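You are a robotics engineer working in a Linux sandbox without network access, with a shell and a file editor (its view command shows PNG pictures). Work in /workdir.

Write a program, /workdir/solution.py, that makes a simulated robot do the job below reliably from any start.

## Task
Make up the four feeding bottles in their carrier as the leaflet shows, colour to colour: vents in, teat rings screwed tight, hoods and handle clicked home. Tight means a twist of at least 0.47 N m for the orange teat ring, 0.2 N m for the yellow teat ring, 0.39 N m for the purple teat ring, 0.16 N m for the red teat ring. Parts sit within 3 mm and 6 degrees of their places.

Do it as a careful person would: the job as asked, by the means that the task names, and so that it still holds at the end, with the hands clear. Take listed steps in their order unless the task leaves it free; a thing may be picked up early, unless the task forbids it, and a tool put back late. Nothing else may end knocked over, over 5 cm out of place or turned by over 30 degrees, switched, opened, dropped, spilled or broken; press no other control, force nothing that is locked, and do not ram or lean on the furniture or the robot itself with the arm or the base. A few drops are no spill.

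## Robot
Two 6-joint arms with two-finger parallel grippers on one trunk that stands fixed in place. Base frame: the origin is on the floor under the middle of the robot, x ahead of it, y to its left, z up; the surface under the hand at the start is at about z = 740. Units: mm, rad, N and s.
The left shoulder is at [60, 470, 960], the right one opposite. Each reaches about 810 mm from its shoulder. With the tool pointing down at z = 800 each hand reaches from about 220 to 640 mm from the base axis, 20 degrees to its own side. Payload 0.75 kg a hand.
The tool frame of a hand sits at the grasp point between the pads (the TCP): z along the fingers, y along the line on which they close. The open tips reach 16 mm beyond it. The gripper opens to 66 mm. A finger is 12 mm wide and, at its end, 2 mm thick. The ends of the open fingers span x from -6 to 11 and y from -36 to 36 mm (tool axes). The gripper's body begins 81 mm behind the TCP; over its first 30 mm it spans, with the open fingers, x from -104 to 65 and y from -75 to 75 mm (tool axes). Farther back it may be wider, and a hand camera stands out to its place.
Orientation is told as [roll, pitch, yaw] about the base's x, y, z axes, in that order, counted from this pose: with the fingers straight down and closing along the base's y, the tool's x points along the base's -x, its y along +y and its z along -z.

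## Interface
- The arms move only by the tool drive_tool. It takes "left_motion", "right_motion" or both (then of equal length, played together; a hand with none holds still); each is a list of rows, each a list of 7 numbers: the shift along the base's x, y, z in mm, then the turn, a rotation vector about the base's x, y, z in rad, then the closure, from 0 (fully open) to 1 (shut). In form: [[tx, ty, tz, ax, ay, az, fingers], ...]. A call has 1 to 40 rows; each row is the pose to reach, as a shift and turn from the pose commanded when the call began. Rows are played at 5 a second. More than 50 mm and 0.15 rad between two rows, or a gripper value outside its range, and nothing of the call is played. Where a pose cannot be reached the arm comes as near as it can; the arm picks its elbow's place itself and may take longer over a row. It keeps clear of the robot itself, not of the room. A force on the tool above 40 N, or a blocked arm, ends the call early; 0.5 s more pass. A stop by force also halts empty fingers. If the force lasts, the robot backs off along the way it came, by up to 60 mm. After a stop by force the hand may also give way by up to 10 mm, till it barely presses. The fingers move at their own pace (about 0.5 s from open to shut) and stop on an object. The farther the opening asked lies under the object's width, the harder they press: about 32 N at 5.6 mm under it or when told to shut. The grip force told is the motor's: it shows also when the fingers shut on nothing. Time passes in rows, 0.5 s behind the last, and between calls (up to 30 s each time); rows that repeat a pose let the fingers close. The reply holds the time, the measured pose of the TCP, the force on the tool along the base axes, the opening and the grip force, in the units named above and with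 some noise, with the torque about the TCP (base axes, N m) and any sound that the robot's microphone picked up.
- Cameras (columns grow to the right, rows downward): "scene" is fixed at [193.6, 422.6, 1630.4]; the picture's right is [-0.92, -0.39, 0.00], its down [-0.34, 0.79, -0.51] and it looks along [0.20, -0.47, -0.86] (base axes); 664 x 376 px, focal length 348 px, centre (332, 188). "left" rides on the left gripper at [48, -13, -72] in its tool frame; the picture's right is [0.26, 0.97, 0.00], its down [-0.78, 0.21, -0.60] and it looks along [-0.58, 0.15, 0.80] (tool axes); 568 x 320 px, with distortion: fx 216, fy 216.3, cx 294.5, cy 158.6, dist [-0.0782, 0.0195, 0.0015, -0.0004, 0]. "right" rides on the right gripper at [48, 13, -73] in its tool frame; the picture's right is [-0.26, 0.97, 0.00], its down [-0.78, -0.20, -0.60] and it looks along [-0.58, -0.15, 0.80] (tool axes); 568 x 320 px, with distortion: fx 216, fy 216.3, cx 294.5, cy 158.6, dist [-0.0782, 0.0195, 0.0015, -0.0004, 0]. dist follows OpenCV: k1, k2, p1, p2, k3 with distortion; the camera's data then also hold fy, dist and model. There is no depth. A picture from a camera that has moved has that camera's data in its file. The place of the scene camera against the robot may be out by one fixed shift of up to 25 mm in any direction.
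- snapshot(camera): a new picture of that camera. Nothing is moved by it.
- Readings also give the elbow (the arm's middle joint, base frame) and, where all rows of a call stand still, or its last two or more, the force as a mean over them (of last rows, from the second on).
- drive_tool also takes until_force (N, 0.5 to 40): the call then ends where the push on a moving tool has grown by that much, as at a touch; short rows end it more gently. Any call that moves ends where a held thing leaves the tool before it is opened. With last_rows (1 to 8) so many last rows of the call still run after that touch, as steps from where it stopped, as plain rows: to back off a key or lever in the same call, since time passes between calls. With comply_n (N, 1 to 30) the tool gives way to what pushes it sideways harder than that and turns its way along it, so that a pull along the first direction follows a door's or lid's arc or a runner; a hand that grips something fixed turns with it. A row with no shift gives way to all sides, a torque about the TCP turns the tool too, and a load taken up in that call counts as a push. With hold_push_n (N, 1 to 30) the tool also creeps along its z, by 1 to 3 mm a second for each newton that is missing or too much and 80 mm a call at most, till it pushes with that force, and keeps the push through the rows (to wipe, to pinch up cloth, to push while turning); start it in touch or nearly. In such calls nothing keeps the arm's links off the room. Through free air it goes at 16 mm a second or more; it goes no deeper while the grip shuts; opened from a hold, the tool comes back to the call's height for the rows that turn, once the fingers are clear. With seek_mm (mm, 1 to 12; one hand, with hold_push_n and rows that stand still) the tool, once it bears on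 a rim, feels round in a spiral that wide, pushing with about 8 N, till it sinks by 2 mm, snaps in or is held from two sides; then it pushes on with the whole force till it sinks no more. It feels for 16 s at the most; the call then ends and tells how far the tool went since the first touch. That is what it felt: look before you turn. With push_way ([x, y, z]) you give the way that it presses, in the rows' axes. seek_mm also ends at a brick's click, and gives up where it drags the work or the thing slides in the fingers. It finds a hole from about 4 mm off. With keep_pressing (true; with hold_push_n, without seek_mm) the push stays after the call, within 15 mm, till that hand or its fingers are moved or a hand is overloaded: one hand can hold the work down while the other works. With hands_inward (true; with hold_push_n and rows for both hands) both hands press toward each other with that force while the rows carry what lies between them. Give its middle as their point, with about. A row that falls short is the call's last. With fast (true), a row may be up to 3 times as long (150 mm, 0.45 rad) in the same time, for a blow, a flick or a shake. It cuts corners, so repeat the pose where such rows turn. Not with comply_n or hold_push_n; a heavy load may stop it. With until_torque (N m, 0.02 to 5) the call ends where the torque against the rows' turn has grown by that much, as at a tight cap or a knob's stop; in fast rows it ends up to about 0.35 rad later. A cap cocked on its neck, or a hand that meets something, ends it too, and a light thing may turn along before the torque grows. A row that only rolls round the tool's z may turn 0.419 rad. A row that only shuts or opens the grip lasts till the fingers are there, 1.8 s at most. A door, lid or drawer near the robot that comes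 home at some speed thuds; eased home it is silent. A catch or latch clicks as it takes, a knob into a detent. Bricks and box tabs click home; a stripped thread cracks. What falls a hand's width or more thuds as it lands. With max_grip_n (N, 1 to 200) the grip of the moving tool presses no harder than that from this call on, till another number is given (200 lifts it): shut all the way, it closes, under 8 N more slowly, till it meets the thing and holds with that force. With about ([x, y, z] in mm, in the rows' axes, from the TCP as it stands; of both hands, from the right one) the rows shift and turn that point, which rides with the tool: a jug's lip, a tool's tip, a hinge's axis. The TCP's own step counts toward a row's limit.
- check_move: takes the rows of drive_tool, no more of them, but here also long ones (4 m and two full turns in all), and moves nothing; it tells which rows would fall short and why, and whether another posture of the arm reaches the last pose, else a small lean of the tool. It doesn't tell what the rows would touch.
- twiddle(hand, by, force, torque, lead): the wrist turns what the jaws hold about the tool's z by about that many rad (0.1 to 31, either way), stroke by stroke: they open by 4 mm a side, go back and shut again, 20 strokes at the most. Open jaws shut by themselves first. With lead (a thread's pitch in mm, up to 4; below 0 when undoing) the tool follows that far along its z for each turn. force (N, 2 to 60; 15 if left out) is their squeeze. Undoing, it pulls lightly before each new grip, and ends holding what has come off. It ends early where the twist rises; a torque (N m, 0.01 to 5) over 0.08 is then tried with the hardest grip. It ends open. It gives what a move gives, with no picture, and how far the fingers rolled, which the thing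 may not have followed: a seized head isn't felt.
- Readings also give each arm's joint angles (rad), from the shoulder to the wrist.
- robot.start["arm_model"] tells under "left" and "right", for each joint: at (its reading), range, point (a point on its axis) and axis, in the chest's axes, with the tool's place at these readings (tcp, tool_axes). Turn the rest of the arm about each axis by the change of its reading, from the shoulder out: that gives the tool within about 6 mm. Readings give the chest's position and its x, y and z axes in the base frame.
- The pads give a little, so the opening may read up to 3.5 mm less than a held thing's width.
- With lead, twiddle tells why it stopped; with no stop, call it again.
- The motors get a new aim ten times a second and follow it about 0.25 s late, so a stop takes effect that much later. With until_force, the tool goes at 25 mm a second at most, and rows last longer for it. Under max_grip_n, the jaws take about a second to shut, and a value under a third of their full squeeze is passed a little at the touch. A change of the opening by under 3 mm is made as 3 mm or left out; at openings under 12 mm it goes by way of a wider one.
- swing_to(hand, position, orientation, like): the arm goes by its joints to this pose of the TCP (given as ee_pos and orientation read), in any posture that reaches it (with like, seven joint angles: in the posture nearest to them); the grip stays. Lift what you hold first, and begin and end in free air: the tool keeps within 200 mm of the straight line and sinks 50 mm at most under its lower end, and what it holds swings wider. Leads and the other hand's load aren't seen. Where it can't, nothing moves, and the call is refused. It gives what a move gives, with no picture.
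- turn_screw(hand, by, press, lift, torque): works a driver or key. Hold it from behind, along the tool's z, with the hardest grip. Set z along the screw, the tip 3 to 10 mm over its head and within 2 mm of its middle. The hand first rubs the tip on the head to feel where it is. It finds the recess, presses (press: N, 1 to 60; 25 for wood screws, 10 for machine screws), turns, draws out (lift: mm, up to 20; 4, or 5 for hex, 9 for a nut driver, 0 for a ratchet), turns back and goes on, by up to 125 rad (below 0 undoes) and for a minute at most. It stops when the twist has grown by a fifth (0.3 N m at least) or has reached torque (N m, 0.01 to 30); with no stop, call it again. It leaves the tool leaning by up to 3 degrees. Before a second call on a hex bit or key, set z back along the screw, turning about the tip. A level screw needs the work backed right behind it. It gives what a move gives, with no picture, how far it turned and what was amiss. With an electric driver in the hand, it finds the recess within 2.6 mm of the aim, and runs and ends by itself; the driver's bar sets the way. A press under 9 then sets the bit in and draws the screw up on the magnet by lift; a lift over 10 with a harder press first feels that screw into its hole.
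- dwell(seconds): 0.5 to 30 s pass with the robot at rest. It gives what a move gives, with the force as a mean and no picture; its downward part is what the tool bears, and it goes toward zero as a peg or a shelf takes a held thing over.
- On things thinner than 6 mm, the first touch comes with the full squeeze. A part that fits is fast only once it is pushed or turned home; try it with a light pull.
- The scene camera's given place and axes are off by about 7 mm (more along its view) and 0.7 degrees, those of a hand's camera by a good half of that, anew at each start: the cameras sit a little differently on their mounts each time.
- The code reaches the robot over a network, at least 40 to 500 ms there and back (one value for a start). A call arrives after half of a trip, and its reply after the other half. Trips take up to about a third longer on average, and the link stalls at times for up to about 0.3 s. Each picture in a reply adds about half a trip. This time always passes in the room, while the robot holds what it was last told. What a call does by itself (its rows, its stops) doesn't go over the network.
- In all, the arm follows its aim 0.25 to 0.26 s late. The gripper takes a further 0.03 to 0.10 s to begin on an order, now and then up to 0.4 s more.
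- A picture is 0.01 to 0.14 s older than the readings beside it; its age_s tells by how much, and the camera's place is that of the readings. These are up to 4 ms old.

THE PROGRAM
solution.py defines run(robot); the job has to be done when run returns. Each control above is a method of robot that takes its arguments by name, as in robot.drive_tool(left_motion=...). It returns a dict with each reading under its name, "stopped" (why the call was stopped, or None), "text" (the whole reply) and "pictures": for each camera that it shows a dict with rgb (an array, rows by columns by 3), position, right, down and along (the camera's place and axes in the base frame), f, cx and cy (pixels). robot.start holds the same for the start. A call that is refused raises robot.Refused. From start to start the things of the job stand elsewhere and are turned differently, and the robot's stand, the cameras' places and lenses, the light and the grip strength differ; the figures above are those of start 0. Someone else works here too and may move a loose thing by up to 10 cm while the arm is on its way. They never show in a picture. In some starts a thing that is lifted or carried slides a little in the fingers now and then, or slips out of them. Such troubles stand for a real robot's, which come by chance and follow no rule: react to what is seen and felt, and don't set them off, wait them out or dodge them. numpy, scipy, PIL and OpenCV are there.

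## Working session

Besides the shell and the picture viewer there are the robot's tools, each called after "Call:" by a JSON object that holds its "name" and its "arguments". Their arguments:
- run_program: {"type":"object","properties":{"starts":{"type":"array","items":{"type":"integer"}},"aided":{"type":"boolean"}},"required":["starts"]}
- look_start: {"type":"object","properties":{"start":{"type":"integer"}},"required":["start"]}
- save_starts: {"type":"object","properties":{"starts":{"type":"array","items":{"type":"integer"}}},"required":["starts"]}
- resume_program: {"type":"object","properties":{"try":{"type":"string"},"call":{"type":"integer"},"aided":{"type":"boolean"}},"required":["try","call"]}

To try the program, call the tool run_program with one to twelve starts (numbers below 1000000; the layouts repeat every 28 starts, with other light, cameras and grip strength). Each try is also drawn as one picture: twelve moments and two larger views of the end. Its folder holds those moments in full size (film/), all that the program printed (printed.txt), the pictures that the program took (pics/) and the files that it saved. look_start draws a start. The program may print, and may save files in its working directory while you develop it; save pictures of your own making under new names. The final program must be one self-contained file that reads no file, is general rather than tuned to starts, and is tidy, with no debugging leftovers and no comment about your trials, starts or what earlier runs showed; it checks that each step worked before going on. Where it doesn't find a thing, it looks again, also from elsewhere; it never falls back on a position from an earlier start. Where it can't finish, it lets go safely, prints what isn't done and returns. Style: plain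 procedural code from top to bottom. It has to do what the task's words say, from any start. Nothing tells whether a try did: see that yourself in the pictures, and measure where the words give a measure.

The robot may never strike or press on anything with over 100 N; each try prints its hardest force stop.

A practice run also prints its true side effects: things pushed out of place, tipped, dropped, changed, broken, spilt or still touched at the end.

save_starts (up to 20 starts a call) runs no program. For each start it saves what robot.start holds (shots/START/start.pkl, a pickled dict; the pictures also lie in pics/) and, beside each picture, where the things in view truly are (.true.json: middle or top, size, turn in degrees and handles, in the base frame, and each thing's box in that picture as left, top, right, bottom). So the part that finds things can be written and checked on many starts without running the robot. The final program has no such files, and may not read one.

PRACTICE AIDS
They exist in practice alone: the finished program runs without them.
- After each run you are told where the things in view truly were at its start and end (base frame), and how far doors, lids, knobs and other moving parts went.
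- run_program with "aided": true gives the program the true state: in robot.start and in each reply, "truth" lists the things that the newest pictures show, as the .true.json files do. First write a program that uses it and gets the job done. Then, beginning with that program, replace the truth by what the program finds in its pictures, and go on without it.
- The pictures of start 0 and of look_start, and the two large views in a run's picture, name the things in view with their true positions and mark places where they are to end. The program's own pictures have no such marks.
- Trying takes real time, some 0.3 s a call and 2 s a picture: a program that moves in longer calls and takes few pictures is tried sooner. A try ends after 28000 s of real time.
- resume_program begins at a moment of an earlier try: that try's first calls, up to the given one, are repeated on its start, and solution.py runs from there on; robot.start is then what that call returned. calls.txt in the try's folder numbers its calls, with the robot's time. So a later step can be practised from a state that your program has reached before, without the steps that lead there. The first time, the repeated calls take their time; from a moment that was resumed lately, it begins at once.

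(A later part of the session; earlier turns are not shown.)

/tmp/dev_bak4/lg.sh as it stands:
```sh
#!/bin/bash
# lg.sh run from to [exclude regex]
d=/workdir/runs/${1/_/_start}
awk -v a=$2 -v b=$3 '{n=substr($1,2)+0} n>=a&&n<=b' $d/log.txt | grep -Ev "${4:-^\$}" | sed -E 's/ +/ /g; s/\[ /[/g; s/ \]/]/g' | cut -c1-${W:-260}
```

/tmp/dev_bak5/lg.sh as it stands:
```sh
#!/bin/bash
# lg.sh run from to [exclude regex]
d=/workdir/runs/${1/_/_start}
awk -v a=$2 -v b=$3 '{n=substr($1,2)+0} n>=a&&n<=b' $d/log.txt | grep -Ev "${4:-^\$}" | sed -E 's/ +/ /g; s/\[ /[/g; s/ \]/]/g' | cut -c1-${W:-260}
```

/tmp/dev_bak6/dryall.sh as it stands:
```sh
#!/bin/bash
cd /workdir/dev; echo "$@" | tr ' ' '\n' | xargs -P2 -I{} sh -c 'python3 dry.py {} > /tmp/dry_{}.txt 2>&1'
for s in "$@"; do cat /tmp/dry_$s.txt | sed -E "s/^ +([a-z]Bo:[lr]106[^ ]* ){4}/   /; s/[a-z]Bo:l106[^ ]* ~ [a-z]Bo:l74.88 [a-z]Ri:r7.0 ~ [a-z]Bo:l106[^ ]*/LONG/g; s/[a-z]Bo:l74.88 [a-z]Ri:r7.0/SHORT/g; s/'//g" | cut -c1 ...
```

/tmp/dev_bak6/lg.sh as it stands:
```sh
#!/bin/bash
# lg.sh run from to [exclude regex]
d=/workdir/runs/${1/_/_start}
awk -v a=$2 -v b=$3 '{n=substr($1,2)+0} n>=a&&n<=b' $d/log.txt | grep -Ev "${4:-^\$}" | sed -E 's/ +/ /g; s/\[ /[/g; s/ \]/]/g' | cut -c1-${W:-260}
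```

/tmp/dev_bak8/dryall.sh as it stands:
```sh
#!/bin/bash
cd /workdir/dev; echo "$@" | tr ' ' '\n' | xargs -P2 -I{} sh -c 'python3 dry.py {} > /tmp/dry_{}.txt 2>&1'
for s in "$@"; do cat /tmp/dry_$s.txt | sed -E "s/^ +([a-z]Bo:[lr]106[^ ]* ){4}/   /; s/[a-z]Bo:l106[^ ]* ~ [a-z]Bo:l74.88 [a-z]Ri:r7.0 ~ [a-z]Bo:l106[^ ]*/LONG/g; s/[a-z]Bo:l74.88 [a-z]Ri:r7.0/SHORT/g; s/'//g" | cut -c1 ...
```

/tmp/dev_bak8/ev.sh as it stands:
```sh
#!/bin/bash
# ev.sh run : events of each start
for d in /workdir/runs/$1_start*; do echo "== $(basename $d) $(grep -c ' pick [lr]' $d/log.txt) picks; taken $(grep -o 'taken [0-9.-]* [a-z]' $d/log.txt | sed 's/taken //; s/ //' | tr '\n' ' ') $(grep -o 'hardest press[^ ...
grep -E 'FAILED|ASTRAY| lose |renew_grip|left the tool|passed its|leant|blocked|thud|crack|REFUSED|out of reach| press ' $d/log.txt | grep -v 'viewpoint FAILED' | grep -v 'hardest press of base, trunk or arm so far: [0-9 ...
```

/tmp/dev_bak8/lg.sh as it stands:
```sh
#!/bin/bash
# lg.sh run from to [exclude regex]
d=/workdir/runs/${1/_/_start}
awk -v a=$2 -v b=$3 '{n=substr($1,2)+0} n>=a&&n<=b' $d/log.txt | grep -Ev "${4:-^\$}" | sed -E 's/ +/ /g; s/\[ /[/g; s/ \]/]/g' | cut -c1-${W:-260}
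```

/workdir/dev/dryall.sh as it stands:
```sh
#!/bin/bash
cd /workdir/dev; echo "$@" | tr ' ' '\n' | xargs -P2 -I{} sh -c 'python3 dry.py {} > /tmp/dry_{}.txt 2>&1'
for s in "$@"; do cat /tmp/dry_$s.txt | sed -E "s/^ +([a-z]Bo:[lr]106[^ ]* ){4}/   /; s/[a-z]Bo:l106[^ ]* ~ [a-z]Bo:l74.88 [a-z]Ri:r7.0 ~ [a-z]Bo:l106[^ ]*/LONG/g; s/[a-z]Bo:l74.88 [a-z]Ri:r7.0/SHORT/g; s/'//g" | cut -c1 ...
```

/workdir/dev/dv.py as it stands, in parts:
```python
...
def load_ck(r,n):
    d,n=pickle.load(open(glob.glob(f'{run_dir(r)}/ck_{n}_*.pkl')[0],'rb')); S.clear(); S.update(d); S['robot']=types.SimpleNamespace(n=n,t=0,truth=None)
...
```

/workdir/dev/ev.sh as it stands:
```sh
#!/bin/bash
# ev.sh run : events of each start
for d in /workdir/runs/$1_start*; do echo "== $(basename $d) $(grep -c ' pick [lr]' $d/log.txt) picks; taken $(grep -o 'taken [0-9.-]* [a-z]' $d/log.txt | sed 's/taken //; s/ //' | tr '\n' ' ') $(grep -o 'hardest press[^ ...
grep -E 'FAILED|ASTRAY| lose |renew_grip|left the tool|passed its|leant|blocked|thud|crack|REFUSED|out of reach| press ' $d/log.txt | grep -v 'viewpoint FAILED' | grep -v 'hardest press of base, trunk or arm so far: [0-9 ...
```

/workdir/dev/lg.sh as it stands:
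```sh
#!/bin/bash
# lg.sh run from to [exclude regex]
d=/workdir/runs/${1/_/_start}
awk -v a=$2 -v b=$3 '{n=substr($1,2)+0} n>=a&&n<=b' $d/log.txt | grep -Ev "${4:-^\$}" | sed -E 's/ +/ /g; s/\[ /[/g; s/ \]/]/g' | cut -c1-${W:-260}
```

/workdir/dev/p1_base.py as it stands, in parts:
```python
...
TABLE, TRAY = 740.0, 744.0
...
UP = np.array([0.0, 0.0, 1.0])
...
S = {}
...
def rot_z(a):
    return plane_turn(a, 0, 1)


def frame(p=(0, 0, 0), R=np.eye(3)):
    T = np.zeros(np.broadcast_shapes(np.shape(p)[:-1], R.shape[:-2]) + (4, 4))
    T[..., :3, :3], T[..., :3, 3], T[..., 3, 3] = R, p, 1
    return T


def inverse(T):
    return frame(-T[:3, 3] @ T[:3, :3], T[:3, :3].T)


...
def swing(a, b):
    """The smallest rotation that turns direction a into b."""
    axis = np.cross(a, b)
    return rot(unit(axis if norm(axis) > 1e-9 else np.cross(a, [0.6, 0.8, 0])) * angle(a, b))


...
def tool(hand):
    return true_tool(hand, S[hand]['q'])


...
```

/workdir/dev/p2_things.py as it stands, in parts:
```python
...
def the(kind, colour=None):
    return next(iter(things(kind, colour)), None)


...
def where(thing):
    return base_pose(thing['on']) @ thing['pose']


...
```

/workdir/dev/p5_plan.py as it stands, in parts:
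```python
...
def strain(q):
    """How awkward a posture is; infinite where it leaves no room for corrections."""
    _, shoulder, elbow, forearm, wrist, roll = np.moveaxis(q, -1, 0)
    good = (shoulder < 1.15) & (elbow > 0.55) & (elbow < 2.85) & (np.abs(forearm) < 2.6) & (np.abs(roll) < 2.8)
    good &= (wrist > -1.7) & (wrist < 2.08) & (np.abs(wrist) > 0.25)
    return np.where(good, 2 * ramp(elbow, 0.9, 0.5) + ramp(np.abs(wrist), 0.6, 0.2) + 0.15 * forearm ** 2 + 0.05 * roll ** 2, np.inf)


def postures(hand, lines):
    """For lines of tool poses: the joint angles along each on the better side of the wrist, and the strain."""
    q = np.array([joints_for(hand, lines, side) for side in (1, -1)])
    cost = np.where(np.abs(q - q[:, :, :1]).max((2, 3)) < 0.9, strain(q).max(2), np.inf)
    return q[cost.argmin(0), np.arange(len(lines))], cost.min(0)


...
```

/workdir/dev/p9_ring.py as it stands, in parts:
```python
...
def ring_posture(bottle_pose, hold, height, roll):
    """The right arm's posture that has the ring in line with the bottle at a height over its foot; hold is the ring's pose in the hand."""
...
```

Call:
{"name": "run_program", "arguments": {"starts": [31,32,33,34,35,36,37,41,42,43], "aided": true}}

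```text
start 31: the program ran to its end; ended at 407 s after 309 calls; force stops 0; side effects: feed bottle orange is still touched; feed ring orange is still touched; picture: runs/030_start31/film.png
truly, at the start (base frame, mm): bottle carrier middle [412.0, 12.0, 758.0], turned 173.0 degrees; orange banded bottle middle [482.0, 253.0, 800.0], turned -91.0 degrees; vent tube middle [386.0, 426.0, 757.0], turned -169.0 degrees; yellow banded bottle middle [484.0, 385.0, 800.0], turned -91.0 degrees; vent tube middle [378.0, 321.0, 781.0], turned 89.0 degrees; purple banded bottle middle [480.0, 187.0, 800.0], turned -91.0 degrees; vent tube middle [379.0, 283.0, 755.0], turned -81.0 degrees; red banded bottle middle [483.0, 319.0, 800.0], turned -91.0 degrees; vent tube middle [375.0, 189.0, 781.0], turned 89.0 degrees; orange teat ring middle [397.0, -240.0, 772.0], turned 83.0 degrees; orange hood middle [464.0, -381.0, 768.0], turned 83.0 degrees; yellow teat ring middle [381.0, -371.0, 772.0], turned 83.0 degrees; yellow hood middle [473.0, -316.0, 768.0], turned 83.0 degrees; purple teat ring middle [405.0, -174.0, 772.0], turned 83.0 degrees; purple hood middle [481.0, -250.0, 768.0], turned 83.0 degrees; red teat ring middle [389.0, -305.0, 772.0], turned 83.0 degrees
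truly, at the end (base frame, mm): bottle carrier middle [413.0, 11.0, 758.0], turned 173.0 degrees; orange banded bottle middle [484.0, 292.0, 816.0], turned 177.0 degrees; vent tube middle [465.0, 49.0, 825.0], turned 33.0 degrees; yellow banded bottle middle [362.0, -28.0, 802.0], turned -140.0 degrees; vent tube middle [363.0, -28.0, 825.0], turned 34.0 degrees; purple banded bottle middle [464.0, 50.0, 802.0], turned -103.0 degrees; vent tube middle [376.0, 61.0, 825.0], turned 57.0 degrees; red banded bottle middle [375.0, 62.0, 802.0], turned -124.0 degrees; vent tube middle [485.0, 327.0, 807.0], turned -179.0 degrees; orange teat ring middle [398.0, -238.0, 797.0], turned 83.0 degrees; orange hood middle [465.0, -381.0, 768.0], turned 83.0 degrees; yellow teat ring middle [381.0, -371.0, 772.0], turned 83.0 degrees; yellow hood middle [473.0, -316.0, 768.0], turned 83.0 degrees; purple teat ring middle [405.0, -174.0, 772.0], turned 83.0 degrees; purple hood middle [481.0, -250.0, 768.0], turned 83.0 degrees; red teat ring middle [389.0, -305.0, 772.0], turned 83.0 degrees
, ring['pose'] if ring['on'] == 'right' else inverse(grip_poses(ring)[0, 0]))
  File "solution.py", line 1951, in station
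    gap = clearance('left', left[some, 0], S['left']['opening'], solids, load_balls('left'))
  File "solution.py", line 1095, in clearance
    return np.minimum(room - balls[:, 3], gaps(balls, solids)).reshape(len(q), -1).min(1)
           ~~~~~~~~~~~~~~~~~~~~~~~~~~~~~~~~~~~~~~~~~~~~~~~~~~~~~~~~~~~^^^^^^^^^^^^
ValueError: cannot reshape array of size 0 into shape (0,newaxis)

start 32: the program ran to its end; ended at 1210 s after 915 calls; force stops 0; side effects: none; picture: runs/030_start32/film.png
truly, at the start (base frame, mm): bottle carrier middle [506.0, -37.0, 758.0], turned -1.0 degrees; orange banded bottle middle [581.0, 225.0, 800.0], turned -91.0 degrees; vent tube middle [443.0, 377.0, 756.0], turned -74.0 degrees; yellow banded bottle middle [583.0, 357.0, 800.0], turned -91.0 degrees; vent tube middle [432.0, 317.0, 757.0], turned -69.0 degrees; purple banded bottle middle [581.0, 159.0, 800.0], turned -91.0 degrees; vent tube middle [441.0, 234.0, 756.0], turned -77.0 degrees; red banded bottle middle [582.0, 291.0, 800.0], turned -91.0 degrees; vent tube middle [476.0, 160.0, 781.0], turned 89.0 degrees; orange teat ring middle [461.0, -274.0, 772.0], turned 96.0 degrees; orange hood middle [558.0, -396.0, 768.0], turned 96.0 degrees; yellow teat ring middle [474.0, -405.0, 772.0], turned 96.0 degrees; yellow hood middle [551.0, -331.0, 768.0], turned 96.0 degrees; purple teat ring middle [454.0, -208.0, 772.0], turned 96.0 degrees; purple hood middle [544.0, -265.0, 768.0], turned 96.0 degrees; red teat ring middle [467.0, -339.0, 772.0], turned 96.0 degrees
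truly, at the end (base frame, mm): bottle carrier middle [503.0, -33.0, 758.0], turned -1.0 degrees; orange banded bottle middle [460.0, 14.0, 802.0], turned -124.0 degrees; vent tube middle [459.0, 14.0, 825.0], turned 58.0 degrees; yellow banded bottle middle [550.0, 13.0, 802.0], turned -176.0 degrees; vent tube middle [458.0, -77.0, 825.0], turned 107.0 degrees; purple banded bottle middle [457.0, -77.0, 802.0], turned -64.0 degrees; vent tube middle [549.0, 13.0, 825.0], turned -28.0 degrees; red banded bottle middle [550.0, -77.0, 802.0], turned 26.0 degrees; vent tube middle [549.0, -77.0, 825.0], turned 126.0 degrees; orange teat ring middle [460.0, 14.0, 874.0], turned 55.0 degrees; orange hood middle [460.0, 14.0, 884.0], turned 111.0 degrees; yellow teat ring middle [550.0, 13.0, 874.0], turned 34.0 degrees; yellow hood middle [550.0, 13.0, 883.0], turned 49.0 degrees; purple teat ring middle [457.0, -77.0, 874.0], turned 155.0 degrees; purple hood middle [457.0, -77.0, 884.0], turned 168.0 degrees; red teat ring middle [550.0, -77.0, 874.0], turned 122.0 degrees
t 1210 calls 915 cpu 101

start 33: the program ran to its end; ended at 1347 s after 939 calls; force stops 0; side effects: none; picture: runs/030_start33/film.png
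truly, at the start (base frame, mm): bottle carrier middle [528.0, 63.0, 758.0], turned -89.0 degrees; orange banded bottle middle [527.0, 308.0, 800.0], turned -92.0 degrees; vent tube middle [382.0, 414.0, 757.0], turned -86.0 degrees; yellow banded bottle middle [538.0, 452.0, 800.0], turned -77.0 degrees; vent tube middle [425.0, 377.0, 781.0], turned 88.0 degrees; purple banded bottle middle [525.0, 242.0, 800.0], turned -92.0 degrees; vent tube middle [422.0, 311.0, 781.0], turned 88.0 degrees; red banded bottle middle [530.0, 374.0, 800.0], turned -92.0 degrees; vent tube middle [420.0, 246.0, 781.0], turned 88.0 degrees; orange teat ring middle [440.0, -200.0, 772.0], turned 79.0 degrees; orange hood middle [498.0, -346.0, 768.0], turned 79.0 degrees; yellow teat ring middle [415.0, -330.0, 772.0], turned 79.0 degrees; yellow hood middle [510.0, -281.0, 768.0], turned 79.0 degrees; purple teat ring middle [452.0, -135.0, 772.0], turned 79.0 degrees; purple hood middle [522.0, -216.0, 768.0], turned 79.0 degrees; red teat ring middle [427.0, -265.0, 772.0], turned 79.0 degrees
truly, at the end (base frame, mm): bottle carrier middle [529.0, 62.0, 758.0], turned -88.0 degrees; orange banded bottle middle [573.0, 108.0, 802.0], turned -118.0 degrees; vent tube middle [483.0, 105.0, 825.0], turned 47.0 degrees; yellow banded bottle middle [577.0, 19.0, 802.0], turned -111.0 degrees; vent tube middle [577.0, 19.0, 825.0], turned -14.0 degrees; purple banded bottle middle [483.0, 105.0, 802.0], turned -113.0 degrees; vent tube middle [486.0, 15.0, 825.0], turned -173.0 degrees; red banded bottle middle [486.0, 16.0, 802.0], turned -69.0 degrees; vent tube middle [574.0, 109.0, 825.0], turned -58.0 degrees; orange teat ring middle [573.0, 108.0, 874.0], turned 29.0 degrees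; orange hood middle [573.0, 108.0, 884.0], turned 101.0 degrees; yellow teat ring middle [577.0, 19.0, 874.0], turned 86.0 degrees; yellow hood middle [577.0, 19.0, 883.0], turned 149.0 degrees; purple teat ring middle [483.0, 105.0, 874.0], turned 55.0 degrees; purple hood middle [483.0, 105.0, 883.0], turned 171.0 degrees; red teat ring middle [486.0, 16.0, 874.0], turned 141.0 degrees
t 1347 calls 939 cpu 132

start 34: the program ran to its end; ended at 1127 s after 833 calls; force stops 0; side effects: none; picture: runs/030_start34/film.png
truly, at the start (base frame, mm): bottle carrier middle [472.0, 4.0, 758.0], turned -81.0 degrees; orange banded bottle middle [527.0, 253.0, 800.0], turned -94.0 degrees; vent tube middle [393.0, 397.0, 756.0], turned -72.0 degrees; yellow banded bottle middle [537.0, 384.0, 800.0], turned -94.0 degrees; vent tube middle [383.0, 322.0, 757.0], turned -68.0 degrees; purple banded bottle middle [522.0, 187.0, 800.0], turned -94.0 degrees; vent tube middle [465.0, 325.0, 755.0], turned -33.0 degrees; red banded bottle middle [532.0, 319.0, 800.0], turned -94.0 degrees; vent tube middle [417.0, 195.0, 781.0], turned 86.0 degrees; orange teat ring middle [444.0, -232.0, 772.0], turned 73.0 degrees; orange hood middle [485.0, -383.0, 768.0], turned 73.0 degrees; yellow teat ring middle [405.0, -358.0, 772.0], turned 73.0 degrees; yellow hood middle [505.0, -320.0, 768.0], turned 73.0 degrees; purple teat ring middle [464.0, -169.0, 772.0], turned 73.0 degrees; purple hood middle [525.0, -257.0, 768.0], turned 73.0 degrees; red teat ring middle [425.0, -295.0, 772.0], turned 73.0 degrees
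truly, at the end (base frame, mm): bottle carrier middle [473.0, 2.0, 758.0], turned -81.0 degrees; orange banded bottle middle [511.0, 55.0, 802.0], turned -110.0 degrees; vent tube middle [511.0, 56.0, 825.0], turned 28.0 degrees; yellow banded bottle middle [525.0, -34.0, 802.0], turned -157.0 degrees; vent tube middle [436.0, -48.0, 825.0], turned -38.0 degrees; purple banded bottle middle [421.0, 40.0, 802.0], turned -125.0 degrees; vent tube middle [422.0, 41.0, 825.0], turned -16.0 degrees; red banded bottle middle [436.0, -48.0, 802.0], turned -177.0 degrees; vent tube middle [525.0, -35.0, 825.0], turned -149.0 degrees; orange teat ring middle [511.0, 55.0, 874.0], turned 38.0 degrees; orange hood middle [511.0, 55.0, 884.0], turned 122.0 degrees; yellow teat ring middle [525.0, -34.0, 874.0], turned 62.0 degrees; yellow hood middle [525.0, -34.0, 883.0], turned 42.0 degrees; purple teat ring middle [421.0, 40.0, 874.0], turned 32.0 degrees; purple hood middle [421.0, 40.0, 884.0], turned 176.0 degrees; red teat ring middle [436.0, -48.0, 874.0], turned 25.0 degrees
t 1127 calls 833 cpu 96

start 35: the program ran to its end; ended at 1439 s after 846 calls; force stops 0; side effects: none; picture: runs/030_start35/film.png
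truly, at the start (base frame, mm): bottle carrier middle [467.0, 46.0, 758.0], turned -88.0 degrees; orange banded bottle middle [493.0, 275.0, 800.0], turned -89.0 degrees; vent tube middle [419.0, 416.0, 755.0], turned 48.0 degrees; yellow banded bottle middle [491.0, 407.0, 800.0], turned -89.0 degrees; vent tube middle [315.0, 374.0, 753.0], turned 90.0 degrees; purple banded bottle middle [493.0, 209.0, 800.0], turned -89.0 degrees; vent tube middle [388.0, 274.0, 781.0], turned 91.0 degrees; red banded bottle middle [492.0, 341.0, 800.0], turned -89.0 degrees; vent tube middle [388.0, 208.0, 781.0], turned 91.0 degrees; orange teat ring middle [407.0, -210.0, 772.0], turned 70.0 degrees; orange hood middle [442.0, -362.0, 768.0], turned 70.0 degrees; yellow teat ring middle [363.0, -334.0, 772.0], turned 70.0 degrees; yellow hood middle [464.0, -300.0, 768.0], turned 70.0 degrees; purple teat ring middle [429.0, -148.0, 772.0], turned 70.0 degrees; purple hood middle [486.0, -238.0, 768.0], turned 70.0 degrees; red teat ring middle [385.0, -272.0, 772.0], turned 70.0 degrees
truly, at the end (base frame, mm): bottle carrier middle [464.0, 45.0, 758.0], turned -87.0 degrees; orange banded bottle middle [509.0, 92.0, 802.0], turned -113.0 degrees; vent tube middle [509.0, 93.0, 825.0], turned 15.0 degrees; yellow banded bottle middle [512.0, 2.0, 802.0], turned -98.0 degrees; vent tube middle [417.0, 90.0, 825.0], turned 56.0 degrees; purple banded bottle middle [417.0, 90.0, 802.0], turned -67.0 degrees; vent tube middle [511.0, 2.0, 825.0], turned -37.0 degrees; red banded bottle middle [422.0, -1.0, 802.0], turned -123.0 degrees; vent tube middle [422.0, 0.0, 825.0], turned 74.0 degrees; orange teat ring middle [509.0, 92.0, 874.0], turned 16.0 degrees; orange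 hood middle [509.0, 92.0, 884.0], turned 118.0 degrees; yellow teat ring middle [512.0, 2.0, 874.0], turned 102.0 degrees; yellow hood middle [512.0, 2.0, 883.0], turned 158.0 degrees; purple teat ring middle [417.0, 90.0, 874.0], turned 64.0 degrees; purple hood middle [417.0, 90.0, 884.0], turned -147.0 degrees; red teat ring middle [422.0, -1.0, 874.0], turned 146.0 degrees
t 1438 calls 846 cpu 108

start 36: the program ran to its end; ended at 1278 s after 864 calls; force stops 0; side effects: none; picture: runs/030_start36/film.png
truly, at the start (base frame, mm): bottle carrier middle [436.0, 48.0, 758.0], turned -96.0 degrees; orange banded bottle middle [474.0, 308.0, 800.0], turned -79.0 degrees; vent tube middle [397.0, 368.0, 755.0], turned 45.0 degrees; yellow banded bottle middle [450.0, 438.0, 800.0], turned -79.0 degrees; vent tube middle [317.0, 330.0, 757.0], turned -53.0 degrees; purple banded bottle middle [486.0, 243.0, 800.0], turned -79.0 degrees; vent tube middle [392.0, 303.0, 755.0], turned -8.0 degrees; red banded bottle middle [462.0, 373.0, 800.0], turned -79.0 degrees; vent tube middle [383.0, 224.0, 781.0], turned 101.0 degrees; orange teat ring middle [379.0, -203.0, 772.0], turned 83.0 degrees; orange hood middle [446.0, -344.0, 768.0], turned 83.0 degrees; yellow teat ring middle [362.0, -334.0, 772.0], turned 83.0 degrees; yellow hood middle [454.0, -279.0, 768.0], turned 83.0 degrees; purple teat ring middle [387.0, -137.0, 772.0], turned 83.0 degrees; purple hood middle [462.0, -213.0, 768.0], turned 83.0 degrees; red teat ring middle [370.0, -268.0, 772.0], turned 83.0 degrees
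truly, at the end (base frame, mm): bottle carrier middle [437.0, 48.0, 758.0], turned -96.0 degrees; orange banded bottle middle [487.0, 90.0, 802.0], turned -133.0 degrees; vent tube middle [487.0, 91.0, 825.0], turned -59.0 degrees; yellow banded bottle middle [478.0, -1.0, 802.0], turned -62.0 degrees; vent tube middle [389.0, 8.0, 825.0], turned 92.0 degrees; purple banded bottle middle [398.0, 97.0, 802.0], turned -102.0 degrees; vent tube middle [399.0, 97.0, 825.0], turned 3.0 degrees; red banded bottle middle [389.0, 8.0, 802.0], turned -113.0 degrees; orange teat ring middle [487.0, 90.0, 874.0], turned 7.0 degrees; orange hood middle [487.0, 90.0, 884.0], turned 122.0 degrees; yellow teat ring middle [478.0, -1.0, 874.0], turned 136.0 degrees; yellow hood middle [478.0, -1.0, 883.0], turned 152.0 degrees; purple teat ring middle [398.0, 97.0, 874.0], turned 63.0 degrees; purple hood middle [398.0, 97.0, 883.0], turned -153.0 degrees; red teat ring middle [389.0, 8.0, 874.0], turned 149.0 degrees; red hood middle [389.0, 8.0, 883.0], turned 59.0 degrees
t 1278 calls 864 cpu 114

start 37: the program ran to its end; ended at 1402 s after 908 calls; force stops 0; side effects: none; picture: runs/030_start37/film.png
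truly, at the start (base frame, mm): bottle carrier middle [499.0, -39.0, 758.0], turned 17.0 degrees; orange banded bottle middle [468.0, 210.0, 800.0], turned -95.0 degrees; vent tube middle [407.0, 363.0, 755.0], turned 56.0 degrees; yellow banded bottle middle [501.0, 351.0, 800.0], turned -138.0 degrees; vent tube middle [367.0, 306.0, 755.0], turned 58.0 degrees; purple banded bottle middle [462.0, 144.0, 800.0], turned -95.0 degrees; vent tube middle [347.0, 222.0, 755.0], turned -126.0 degrees; red banded bottle middle [473.0, 276.0, 800.0], turned -95.0 degrees; vent tube middle [358.0, 153.0, 781.0], turned 85.0 degrees; orange teat ring middle [381.0, -290.0, 772.0], turned 82.0 degrees; orange hood middle [444.0, -433.0, 768.0], turned 82.0 degrees; yellow teat ring middle [361.0, -420.0, 772.0], turned 82.0 degrees; yellow hood middle [454.0, -367.0, 768.0], turned 82.0 degrees; purple teat ring middle [390.0, -224.0, 772.0], turned 82.0 degrees; purple hood middle [464.0, -302.0, 768.0], turned 82.0 degrees; red teat ring middle [371.0, -355.0, 772.0], turned 82.0 degrees
truly, at the end (base frame, mm): bottle carrier middle [495.0, -39.0, 758.0], turned 16.0 degrees; orange banded bottle middle [441.0, -10.0, 802.0], turned -124.0 degrees; vent tube middle [552.0, -70.0, 825.0], turned 12.0 degrees; yellow banded bottle middle [527.0, 17.0, 802.0], turned -128.0 degrees; vent tube middle [440.0, -10.0, 825.0], turned 34.0 degrees; purple banded bottle middle [466.0, -96.0, 802.0], turned -73.0 degrees; vent tube middle [465.0, -94.0, 825.0], turned -27.0 degrees; red banded bottle middle [551.0, -71.0, 802.0], turned -164.0 degrees; vent tube middle [527.0, 17.0, 825.0], turned 80.0 degrees; orange teat ring middle [441.0, -10.0, 874.0], turned 41.0 degrees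; orange hood middle [444.0, -433.0, 768.0], turned 82.0 degrees; yellow teat ring middle [527.0, 17.0, 874.0], turned 57.0 degrees; yellow hood middle [527.0, 17.0, 883.0], turned 81.0 degrees; purple teat ring middle [466.0, -96.0, 874.0], turned 65.0 degrees; purple hood middle [464.0, -302.0, 768.0], turned 82.0 degrees; red teat ring middle [551.0, -71.0, 874.0], turned 32.0 degrees
Not done: the red hood is not clicked home
Not done: the orange hood is not clicked home
Not done: the purple hood is not clicked home
Not done: the handle is not clicked home
t 1402 calls 908 cpu 124

start 41: the program ran to its end; ended at 1083 s after 827 calls; force stops 0; side effects: none; picture: runs/030_start41/film.png
truly, at the start (base frame, mm): bottle carrier middle [480.0, -20.0, 758.0], turned -3.0 degrees; orange banded bottle middle [580.0, 202.0, 800.0], turned -90.0 degrees; vent tube middle [515.0, 273.0, 755.0], turned -39.0 degrees; yellow banded bottle middle [580.0, 334.0, 800.0], turned -90.0 degrees; vent tube middle [427.0, 356.0, 757.0], turned -75.0 degrees; purple banded bottle middle [580.0, 136.0, 800.0], turned -90.0 degrees; vent tube middle [438.0, 215.0, 756.0], turned -63.0 degrees; red banded bottle middle [580.0, 268.0, 800.0], turned -90.0 degrees; vent tube middle [475.0, 136.0, 781.0], turned 90.0 degrees; orange teat ring middle [434.0, -254.0, 772.0], turned 85.0 degrees; orange hood middle [506.0, -393.0, 768.0], turned 85.0 degrees; yellow teat ring middle [423.0, -385.0, 772.0], turned 85.0 degrees; yellow hood middle [512.0, -327.0, 768.0], turned 85.0 degrees; purple teat ring middle [440.0, -188.0, 772.0], turned 85.0 degrees; purple hood middle [518.0, -261.0, 768.0], turned 85.0 degrees; red teat ring middle [429.0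, -320.0, 772.0], turned 85.0 degrees
truly, at the end (base frame, mm): bottle carrier middle [481.0, -21.0, 758.0], turned -3.0 degrees; orange banded bottle middle [439.0, 26.0, 802.0], turned -114.0 degrees; vent tube middle [439.0, 26.0, 825.0], turned 28.0 degrees; yellow banded bottle middle [530.0, 22.0, 802.0], turned -126.0 degrees; vent tube middle [530.0, 22.0, 825.0], turned 41.0 degrees; purple banded bottle middle [434.0, -65.0, 802.0], turned -109.0 degrees; vent tube middle [434.0, -66.0, 825.0], turned 66.0 degrees; red banded bottle middle [524.0, -69.0, 802.0], turned 168.0 degrees; vent tube middle [524.0, -69.0, 825.0], turned 4.0 degrees; orange teat ring middle [435.0, -249.0, 772.0], turned 85.0 degrees; orange hood middle [506.0, -388.0, 768.0], turned 85.0 degrees; yellow teat ring middle [423.0, -380.0, 772.0], turned 85.0 degrees; yellow hood middle [513.0, -323.0, 768.0], turned 85.0 degrees; purple teat ring middle [441.0, -183.0, 772.0], turned 85.0 degrees; purple hood middle [519.0, -257.0, 768.0], turned 85.0 degrees; red teat ring middle [524.0, -69.0, 874.0], turned -15.0 degrees
Not done: the red bottle has no vent
Not done: the purple ring is not screwed tight
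Not done: the yellow ring is not screwed tight
Not done: the orange ring is not screwed tight
Not done: the yellow hood is not clicked home
Not done: the orange hood is not clicked home
Not done: the red hood is not clicked home
Not done: the purple hood is not clicked home
Not done: the handle is not clicked home
t 1083 calls 827 cpu 118

start 42: the program ran to its end; ended at 1423 s after 972 calls; force stops 2, the hardest at 40 N; side effects: none; picture: runs/030_start42/film.png
truly, at the start (base frame, mm): bottle carrier middle [480.0, 119.0, 758.0], turned -178.0 degrees; orange banded bottle middle [451.0, 340.0, 800.0], turned -88.0 degrees; vent tube middle [342.0, 469.0, 781.0], turned 92.0 degrees; yellow banded bottle middle [447.0, 472.0, 800.0], turned -88.0 degrees; vent tube middle [325.0, 398.0, 755.0], turned 10.0 degrees; purple banded bottle middle [453.0, 274.0, 800.0], turned -88.0 degrees; vent tube middle [373.0, 326.0, 755.0], turned 156.0 degrees; red banded bottle middle [449.0, 406.0, 800.0], turned -88.0 degrees; vent tube middle [348.0, 271.0, 781.0], turned 92.0 degrees; orange teat ring middle [320.0, -115.0, 772.0], turned 89.0 degrees; orange hood middle [402.0, -247.0, 768.0], turned 89.0 degrees; yellow teat ring middle [318.0, -247.0, 772.0], turned 89.0 degrees; yellow hood middle [403.0, -181.0, 768.0], turned 89.0 degrees; purple teat ring middle [320.0, -49.0, 772.0], turned 89.0 degrees; purple hood middle [404.0, -115.0, 768.0], turned 89.0 degrees; red teat ring middle [319.0, -181.0, 772.0], turned 89.0 degrees
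truly, at the end (base frame, mm): bottle carrier middle [475.0, 119.0, 758.0], turned -177.0 degrees; orange banded bottle middle [523.0, 74.0, 802.0], turned -125.0 degrees; vent tube middle [519.0, 166.0, 825.0], turned 91.0 degrees; yellow banded bottle middle [434.0, 72.0, 802.0], turned -146.0 degrees; vent tube middle [435.0, 72.0, 825.0], turned 24.0 degrees; purple banded bottle middle [518.0, 165.0, 802.0], turned -73.0 degrees; vent tube middle [430.0, 161.0, 825.0], turned 69.0 degrees; red banded bottle middle [429.0, 161.0, 802.0], turned -94.0 degrees; vent tube middle [524.0, 74.0, 825.0], turned 117.0 degrees; orange teat ring middle [523.0, 74.0, 874.0], turned 38.0 degrees; orange hood middle [523.0, 74.0, 884.0], turned 114.0 degrees; yellow teat ring middle [434.0, 72.0, 874.0], turned 43.0 degrees; yellow hood middle [434.0, 72.0, 883.0], turned 174.0 degrees; purple teat ring middle [518.0, 165.0, 874.0], turned 50.0 degrees; purple hood middle [518.0, 165.0, 884.0], turned 102.0 degrees; red teat ring middle [429.0, 161.0, 874.0], turned 75.0 degrees
t 1423 calls 972 cpu 151

start 43: the program ran to its end; ended at 1255 s after 809 calls; force stops 0; side effects: none; picture: runs/030_start43/film.png
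truly, at the start (base frame, mm): bottle carrier middle [369.0, 29.0, 758.0], turned -4.0 degrees; orange banded bottle middle [492.0, 259.0, 800.0], turned -89.0 degrees; vent tube middle [365.0, 381.0, 755.0], turned -8.0 degrees; yellow banded bottle middle [489.0, 391.0, 800.0], turned -89.0 degrees; vent tube middle [351.0, 279.0, 756.0], turned -75.0 degrees; purple banded bottle middle [493.0, 193.0, 800.0], turned -89.0 degrees; vent tube middle [427.0, 236.0, 755.0], turned 170.0 degrees; red banded bottle middle [491.0, 325.0, 800.0], turned -89.0 degrees; vent tube middle [388.0, 190.0, 781.0], turned 91.0 degrees; orange teat ring middle [375.0, -204.0, 772.0], turned 89.0 degrees; orange hood middle [457.0, -338.0, 768.0], turned 89.0 degrees; yellow teat ring middle [373.0, -336.0, 772.0], turned 89.0 degrees; yellow hood middle [458.0, -272.0, 768.0], turned 89.0 degrees; purple teat ring middle [376.0, -138.0, 772.0], turned 89.0 degrees; purple hood middle [459.0, -206.0, 768.0], turned 89.0 degrees; red teat ring middle [374.0, -270.0, 772.0], turned 89.0 degrees
truly, at the end (base frame, mm): bottle carrier middle [368.0, 30.0, 758.0], turned -4.0 degrees; orange banded bottle middle [328.0, 79.0, 802.0], turned -134.0 degrees; vent tube middle [328.0, 79.0, 825.0], turned -11.0 degrees; yellow banded bottle middle [418.0, 73.0, 802.0], turned -134.0 degrees; vent tube middle [418.0, 73.0, 825.0], turned 64.0 degrees; purple banded bottle middle [320.0, -13.0, 802.0], turned 162.0 degrees; vent tube middle [319.0, -14.0, 825.0], turned -12.0 degrees; red banded bottle middle [409.0, -18.0, 802.0], turned -122.0 degrees; vent tube middle [409.0, -19.0, 825.0], turned 113.0 degrees; orange teat ring middle [328.0, 79.0, 874.0], turned 66.0 degrees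; orange hood middle [328.0, 79.0, 884.0], turned -172.0 degrees; yellow teat ring middle [418.0, 73.0, 874.0], turned 39.0 degrees; yellow hood middle [418.0, 73.0, 883.0], turned 64.0 degrees; purple teat ring middle [320.0, -13.0, 874.0], turned 96.0 degrees; purple hood middle [320.0, -13.0, 883.0], turned 124.0 degrees; red teat ring middle [409.0, -18.0, 874.0], turned 158.0 degrees
t 1255 calls 809 cpu 106
```

```bash
cd /workdir/dev; W=1100 ./ev.sh 030
```

```text
== 030_start31 11 picks; taken  

== 030_start32 26 picks; taken 0.27r 0.54p 0.31y 0.54o  
300 pick !;849 press purple hood 48;

== 030_start33 29 picks; taken 0.31y 0.57o 0.26r 0.55p  
656 pick !;836 press red hood 48;

== 030_start34 24 picks; taken 0.32y 0.26r 0.63o 0.54p  

== 030_start35 25 picks; taken 0.30y 0.26r 0.62o 0.54p  

== 030_start36 25 picks; taken 0.33y 0.62o 0.26r 0.55p  

== 030_start37 25 picks; taken 0.25r 0.53p 0.31y 0.67o  
716 confirm !;751 press red hood 48;767 click_hood !;800 press red hood 48;816 click_hood !;845 press red hood 48;861 click_hood !;890 press red hood 48;906 click_hood !;

== 030_start41 15 picks; taken 0.34r  
200 confirm !;358 !!  4 (left hand): the held thing left the tool;358 lose red bottle;358 lose vent;358 travel ! left ;358 approach ! left ;358 place !;539 place !;561 confirm !;627 fit_vent !;693 fit_vent !;759 fit_vent !;825 fit_vent !;

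== 030_start42 29 picks; taken 0.60o 0.53p 0.33y 0.28r  
309 ASTRAY orange bottle  ;310 start_thread !;310 ASTRAY orange bottle  ;548 !!  1 (right hand): the force on the tool passed its limit at 40 N;551 pick !;662 !!  1 (right hand): the force on the tool passed its limit at 40 N;665 pick !;847 confirm !;

== 030_start43 23 picks; taken 0.25r 0.54p 0.31y 0.62o  
339 !! drive left hand out of reach, approached as far as the arm can:;
```

```bash
cd /workdir/dev; export W=150; ./lg.sh 030_31 280 312 'viewpoint'; cat > t63.py <<'E'
exec(open('/workdir/dev/dv.py').read())
load_ck('030_31',309); b=the('bottle','orange'); r=the('ring','orange'); print(b['pose'],r['pose'],S['left']['q'],S['right']['q'],where(b))
hold=r['pose']; bottle=b
x, y, z, turn = (a.ravel() for a in np.meshgrid(np.arange(260, 500, 20), np.arange(-240, 121, 30), TRAY + np.array([25, 55, 100, 150, 190]), np.arange(-0.9, 0.91, 0.3)))
here = where(bottle)
azimuth = np.arctan2(y - S['left']['shoulder'][1], x - S['left']['shoulder'][0]) + turn
along = tool('left')[:3, 2]
poses = frame(np.c_[x, y, z], rot_z(azimuth - np.arctan2(along[1], along[0])) @ swing(here[:3, 2], UP) @ here[:3, :3])
left, cost = postures('left', (poses @ inverse(bottle['pose']))[:, None])
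right = [ring_posture(poses, hold, height, 0.0) for height in (95, 150)]
print(np.isfinite(cost).sum(),np.isfinite(strain(right[0])).sum(),np.isfinite(strain(right[1])).sum(),np.isfinite(cost+strain(right[0])+strain(right[1])).sum())
E
python3 t63.py
```

```text
[280 367] lower 24 [-1.2 0. -1.1] [0.4 -0.1 1.1] True
[281 368] lower -0 [1.6 0.2 2.1] [-4.4 1. 3.5] True
[282 369] settle [-1.6 -0.2 -2.1] -> [-1.9 -0.2 -2. 0.1 0.6 -0.4] 1
[285 372] look l 0.2s ok5 V0(1,-11,10|4)
[287 377] look l 0.1s ok2 oB8(0,0,2|0) V3(0,-11,12|3)
[289 380] look l 0.2s ok7 oB9(0,2,3|-1) V0(0,-9,13|2)
[289 380] grip h74 tilt 88 flip 0
[289 380] pick left orange bottle 0 50
[291 386] look l 0.1s ok1 oB8(0,0,2|2) V0(1,-11,12|5)
[294 389] look l 0.1s ok1 oB8(0,0,3|3) V0(1,-11,11|6)
[296 392] shut l 49.1 33.1
[298 394] look l 0.2s ok1 oB*8(-1,0,3|2) V0(-1,-12,11|2)
[298 394] grip h7 tilt 0 flip 0
[298 394] pick right orange ring 0 8
[300 397] look r 0.2s ok8 oB*0(-2,0,3|2) V0(-3,-12,11|2)
[303 401] settle [-0. -0.4 -2.4] -> [2.2 -0.2 1.7 0.2 -0.3 -0.4] 2
[304 401] look r 0.2s ok8 oB*0(-1,0,3|2) V0(-3,-12,10|2)
[307 406] shut r 47.2 31.9
[309 407] look r 0.2s ok6 oR*8(0,1,1|1) oB*0(-2,0,3|3) V0(-2,-12,11|3)
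[[ 0.01  0.03 -1.   77.78]
 [ 0.94 -0.34 -0.    0.07]
 [-0.34 -0.94 -0.04  5.54]
 [ 0.    0.    0.    1.  ]] [[-0.76 -0.65 -0.    0.84]
 [-0.65  0.76 -0.    0.11]
 [ 0.    0.   -1.   18.91]
 [ 0.    0.    0.    1.  ]] [0.3  0.52 1.66 0.15 0.95 1.81] [ 0.6   0.49  1.85  0.02  0.79 -0.06] [[ -0.94   0.34  -0.03 487.82]
 [ -0.02   0.04   1.   235.89]
 [  0.34   0.94  -0.03 820.35]
 [  0.     0.     0.     1.  ]]
0 3388 2975 0
```

```bash
cd /workdir/dev; export W=150; ./lg.sh 030_37 684 770 'viewpoint|put_down'
```

```text
[684 1083] shut r 45.6 7.4
[686 1085] look r 0.3s ok1 pH0(254,83,-3|179) C!0
[686 1085] place right red ring [0. 0. 14.] True
[688 1090] look r 0.2s ok6 pH0(254,84,-3|179)
[689 1090] look l 0.2s ok11 yH8(-1,-2,2|1) pH0(254,84,-3|179) yR7(-1,-2,1|1)
[692 1095] settle [-7.5 -2. -7.] -> [2.6 0.9 0.3 0.6 -1.2 0.4] 3
[693 1095] look r 0.2s ok6 pH0(254,84,-3|179)
[694 1095] look l 0.2s ok10 yH8(-2,-1,2|0) pH0(254,84,-3|179) yR6(-1,-2,1|0)
[696 1101] look l 0.5s ok10 pH!0(254,84,-3|179) yR6(-1,-2,1|0)
[699 1106] settle [3. 0.8 -1.3] -> [-0.3 -0.9 1.9 0.3 0. -0.4] 3
[700 1106] look r 0.4s ok6 pH!0(254,84,-3|179)
[701 1106] look l 0.4s ok10 pH!0(254,84,-3|179)
[704 1112] settle [-0.5 -0.4 1.7] -> [0.8 0.9 1.2 0.1 0. 0.2] 3
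[705 1114] lower 34 [0.4 1.1 1.4] [0.5 1.7 1.4] True
[706 1116] lower 4 [1.9 2.2 3.2] [1.6 1.5 1.6] True
[707 1117] settle [-1.9 -2.2 -3.2] -> [-1.4 -1.9 -2.5 -0.8 0.7 0.1] 1
[708 1119] shut r 46.9 30.8
[709 1120] lean -10 [-2.1 -0.4 0.6] [-1.3 -2.7 5.1] True
[710 1122] lean -18 [-3. -0.9 -1.2] [-0.3 -1.3 13.8] True
[711 1124] !! drive heard: snap
[711 1124] lean -24 [-4.7 -0.8 -2.3] [3.2 2.9 20.6] True
[714 1129] confirm red hood [0. 0. 14.] right
[715 1129] look r 0.3s ok7 rR0 pH!0(254,84,-3|179) yB0
[716 1129] look l 0.3s ok11 pH!0(254,84,-3|179)
[716 1129] seen at [0.7 -0. -3.2] [-2.4 0.]
[716 1129] confirm FAILED
[716 1129] grip h14 tilt 30 flip 0
[716 1129] pick right red hood 5 71
[718 1136] look r 0.5s ok9 pH!0(254,84,-3|179)
[722 1140] look r 0.5s ok7 pH!0(254,84,-3|179)
[725 1145] settle [0. -1.2 1.7] -> [-0.5 -2.1 -4.7 -0.4 0.8 -0.5] 2
[726 1147] shut r 47.4 9.5
[728 1149] look r 0.4s ok5 rR0(-1,1,-52|0) pH!0(254,84,-3|179) C0 rB0(0,1,-52|-1)
[728 1149] place right red ring [0. 0. 14.] True
[730 1151] look r 0.4s ok4 rR0(0,0,-54|-1) pH!0(254,84,-3|179) C0 rB0(2,-1,-54|-2)
[731 1151] look l 0.4s ok12 rR1(1,0,-54|-1) rB0(3,-1,-55|-2)
[735 1157] look r 0.2s ok4 rR0(0,-1,-49|-1) C0 rB0(2,-1,-50|-2)
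[736 1157] look l 0.3s ok12 rR1(0,-1,-50|-1) rB0(3,-1,-51|-2)
[739 1163] settle [-0.1 -0.6 0.2] -> [0.8 0.2 2.7 -0.3 -0.3 -0.2] 3
[740 1164] lower 34 [0.9 -0.6 2.1] [1.4 1.4 2.] True
[741 1167] lower 4 [0.8 -0.8 0.7] [-3.9 -1.2 0.6] True
[742 1168] shut r 46.8 30.0
[743 1170] lean -10 [-0.3 -3.2 -2.] [3.7 1.9 8.2] True
[744 1171] lean -18 [-3.5 -4.1 -3.] [0.9 -0.1 13.6] True
[745 1173] lean -24 [-4.7 -3.8 -3.2] [1.8 1. 20.1] True
[746 1175] lean -28 [-5.5 -3.9 -4.5] [9.1 5.6 24.6] True
[749 1180] confirm red hood [0. 0. 14.] right
[750 1180] look r 0.3s ok8 
[751 1180] look l 0.2s ok11 oH4
[751 1180] seen at [-0.2 0.8 -1.7] [-0.1 -0.3]
[751 1180] press red hood 48
[753 1182] look r 0.2s ok5 
[756 1187] settle [15.1 10. -32.7] -> [1.2 1.4 2. 0.9 -0.9 0.1] 3
[757 1188] lean -10 [-1.7 -2.1 0.] [0.8 0.5 7.7] True
[758 1190] lean -18 [-3.3 -2.6 -0.8] [4.7 3.8 18.3] True
[759 1192] lean -24 [-4.7 -3.2 -1.2] [0.4 -0.8 23.6] True
[760 1194] lean -29 [-6.2 -5.3 -1.1] [-3.7 -5.6 27.2] True
[761 1196] lean -33 [-6.3 -4.6 -1.5] [1.2 0.3 33.4] True
[762 1197] lean -36 [-6.7 -5.2 -1.6] [0.6 0.2 38.] True
[765 1202] confirm red hood [0. 0. 14.] right
[766 1202] look r 0.2s ok5 
[767 1202] look l 0.2s ok11 
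[767 1202] seen at [0.2 -1.2 -2.] [-0.4 -0.6]
[767 1202] click_hood FAILED
[767 1202] click_hood red hood
[767 1202] grip h14 tilt 30 flip 0
[767 1202] pick right red hood 5 68
[769 1205] look r 0.2s ok5 rR3
```

```bash
cd /workdir/dev; export W=150; ./lg.sh 030_31 262 280 'viewpoint'; grep -n -m6 -E 'pH!|pH0\([0-9]{2}' ../runs/030_start37/log.txt | cut -c1-150; ./dryall.sh 3 13 | cut -c1-400
```

```text
[263 342] confirm vent [0. 0. 41.5] left
[264 342] look l 0.2s ok7 
[265 342] look r 0.2s ok12 
[265 342] seen at [0.2 0.5 0.1] [0.5 -0.4]
[265 342] put_down left
[265 342] put_down right
[265 342] screw_ring orange ring
[265 342] hold_out orange bottle orange ring
[265 342] grip h106 tilt 60 flip 1
[265 342] pick left orange bottle 14 53
[267 347] look l 0.3s ok12 
[270 350] look l 0.3s ok11 
[273 354] shut l 34.9 33.2
[275 356] look l 0.3s ok13 oB*7(0,0,0|1)
[275 356] place left None [483.3 236.1 768.8]
[277 363] look l 0.3s ok4 oB*8(-2,2,0|0)
[279 365] settle [4.4 -4. -5.1] -> [-0. 0.4 1.5 -0.1 -0.2 0.2] 2
[280 367] lower 24 [-1.2 0. -1.1] [0.4 -0.1 1.1] True
539:[681 1078]    look r 0.3s ok1 pH0(254,83,-3|179) C!0
541:[686 1085]    look r 0.3s ok1 pH0(254,83,-3|179) C!0
543:[688 1090]    look r 0.2s ok6 pH0(254,84,-3|179)
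544:[689 1090]    look l 0.2s ok11 yH8(-1,-2,2|1) pH0(254,84,-3|179) yR7(-1,-2,1|1)
546:[693 1095]    look r 0.2s ok6 pH0(254,84,-3|179)
547:[694 1095]    look l 0.2s ok10 yH8(-2,-1,2|0) pH0(254,84,-3|179) yR6(-1,-2,1|0)
Traceback (most recent call last):
  File "/workdir/dev/dry.py", line 63, in <module>
    try: work(); [rest(h) for h in HANDS]
         ~~~~^^
  File "/workdir/dev/p9_z.py", line 100, in work
    if not (all(put_down(hand) for hand in HANDS if held_by(hand) is not thing) and step(thing)):
                                                                                    ~~~~^^^^^^^
  File "/workdir/dev/dry.py", line 41, in g
    r=f(*a,**k)
  File "/workdir/dev/p9_ring.py", line 239, in screw_ring
    if not (part_on(bottle, vent)[home] and hold_out(bottle, ring)):
                                                ~~~~~~~~^^^^^^^^^^^^^^
  File "/workdir/dev/p9_ring.py", line 232, in hold_out
    left = station(bottle, ring[pose] if ring[on] == right else inverse(grip_poses(ring)[0, 0]))
  File "/workdir/dev/dry.py", line 41, in g
    r=f(*a,**k)
  File "/workdir/dev/p9_ring.py", line 40, in station
    gap = clearance(left, left[some, 0], S[left][opening], solids, load_balls(left))
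  File "/workdir/dev/p5_plan.py", line 101, in clearance
    return np.minimum(room - balls[:, 3], gaps(balls, solids)).reshape(len(q), -1).min(1)
           ~~~~~~~~~~~~~~~~~~~~~~~~~~~~~~~~~~~~~~~~~~~~~~~~~~~~~~~~~~~^^^^^^^^^^^^
ValueError: cannot reshape array of size 0 into shape (0,newaxis)
== 13 OK {pick: 25, call: 390, t: 1039, look: 202, swing: 12} cpu 44
   Ve:l73/50f Ve:l73/40f Ve:l73/90<7> Ve:l28/80f ~ Ve:l73/80 LONG pBo:l106/30 ~ SHORT HO SHORT SHORT yHo:r14/40 oHo:r14/30f rHo:r14/20 pHo:r14/10 Ha:r187/60f
```

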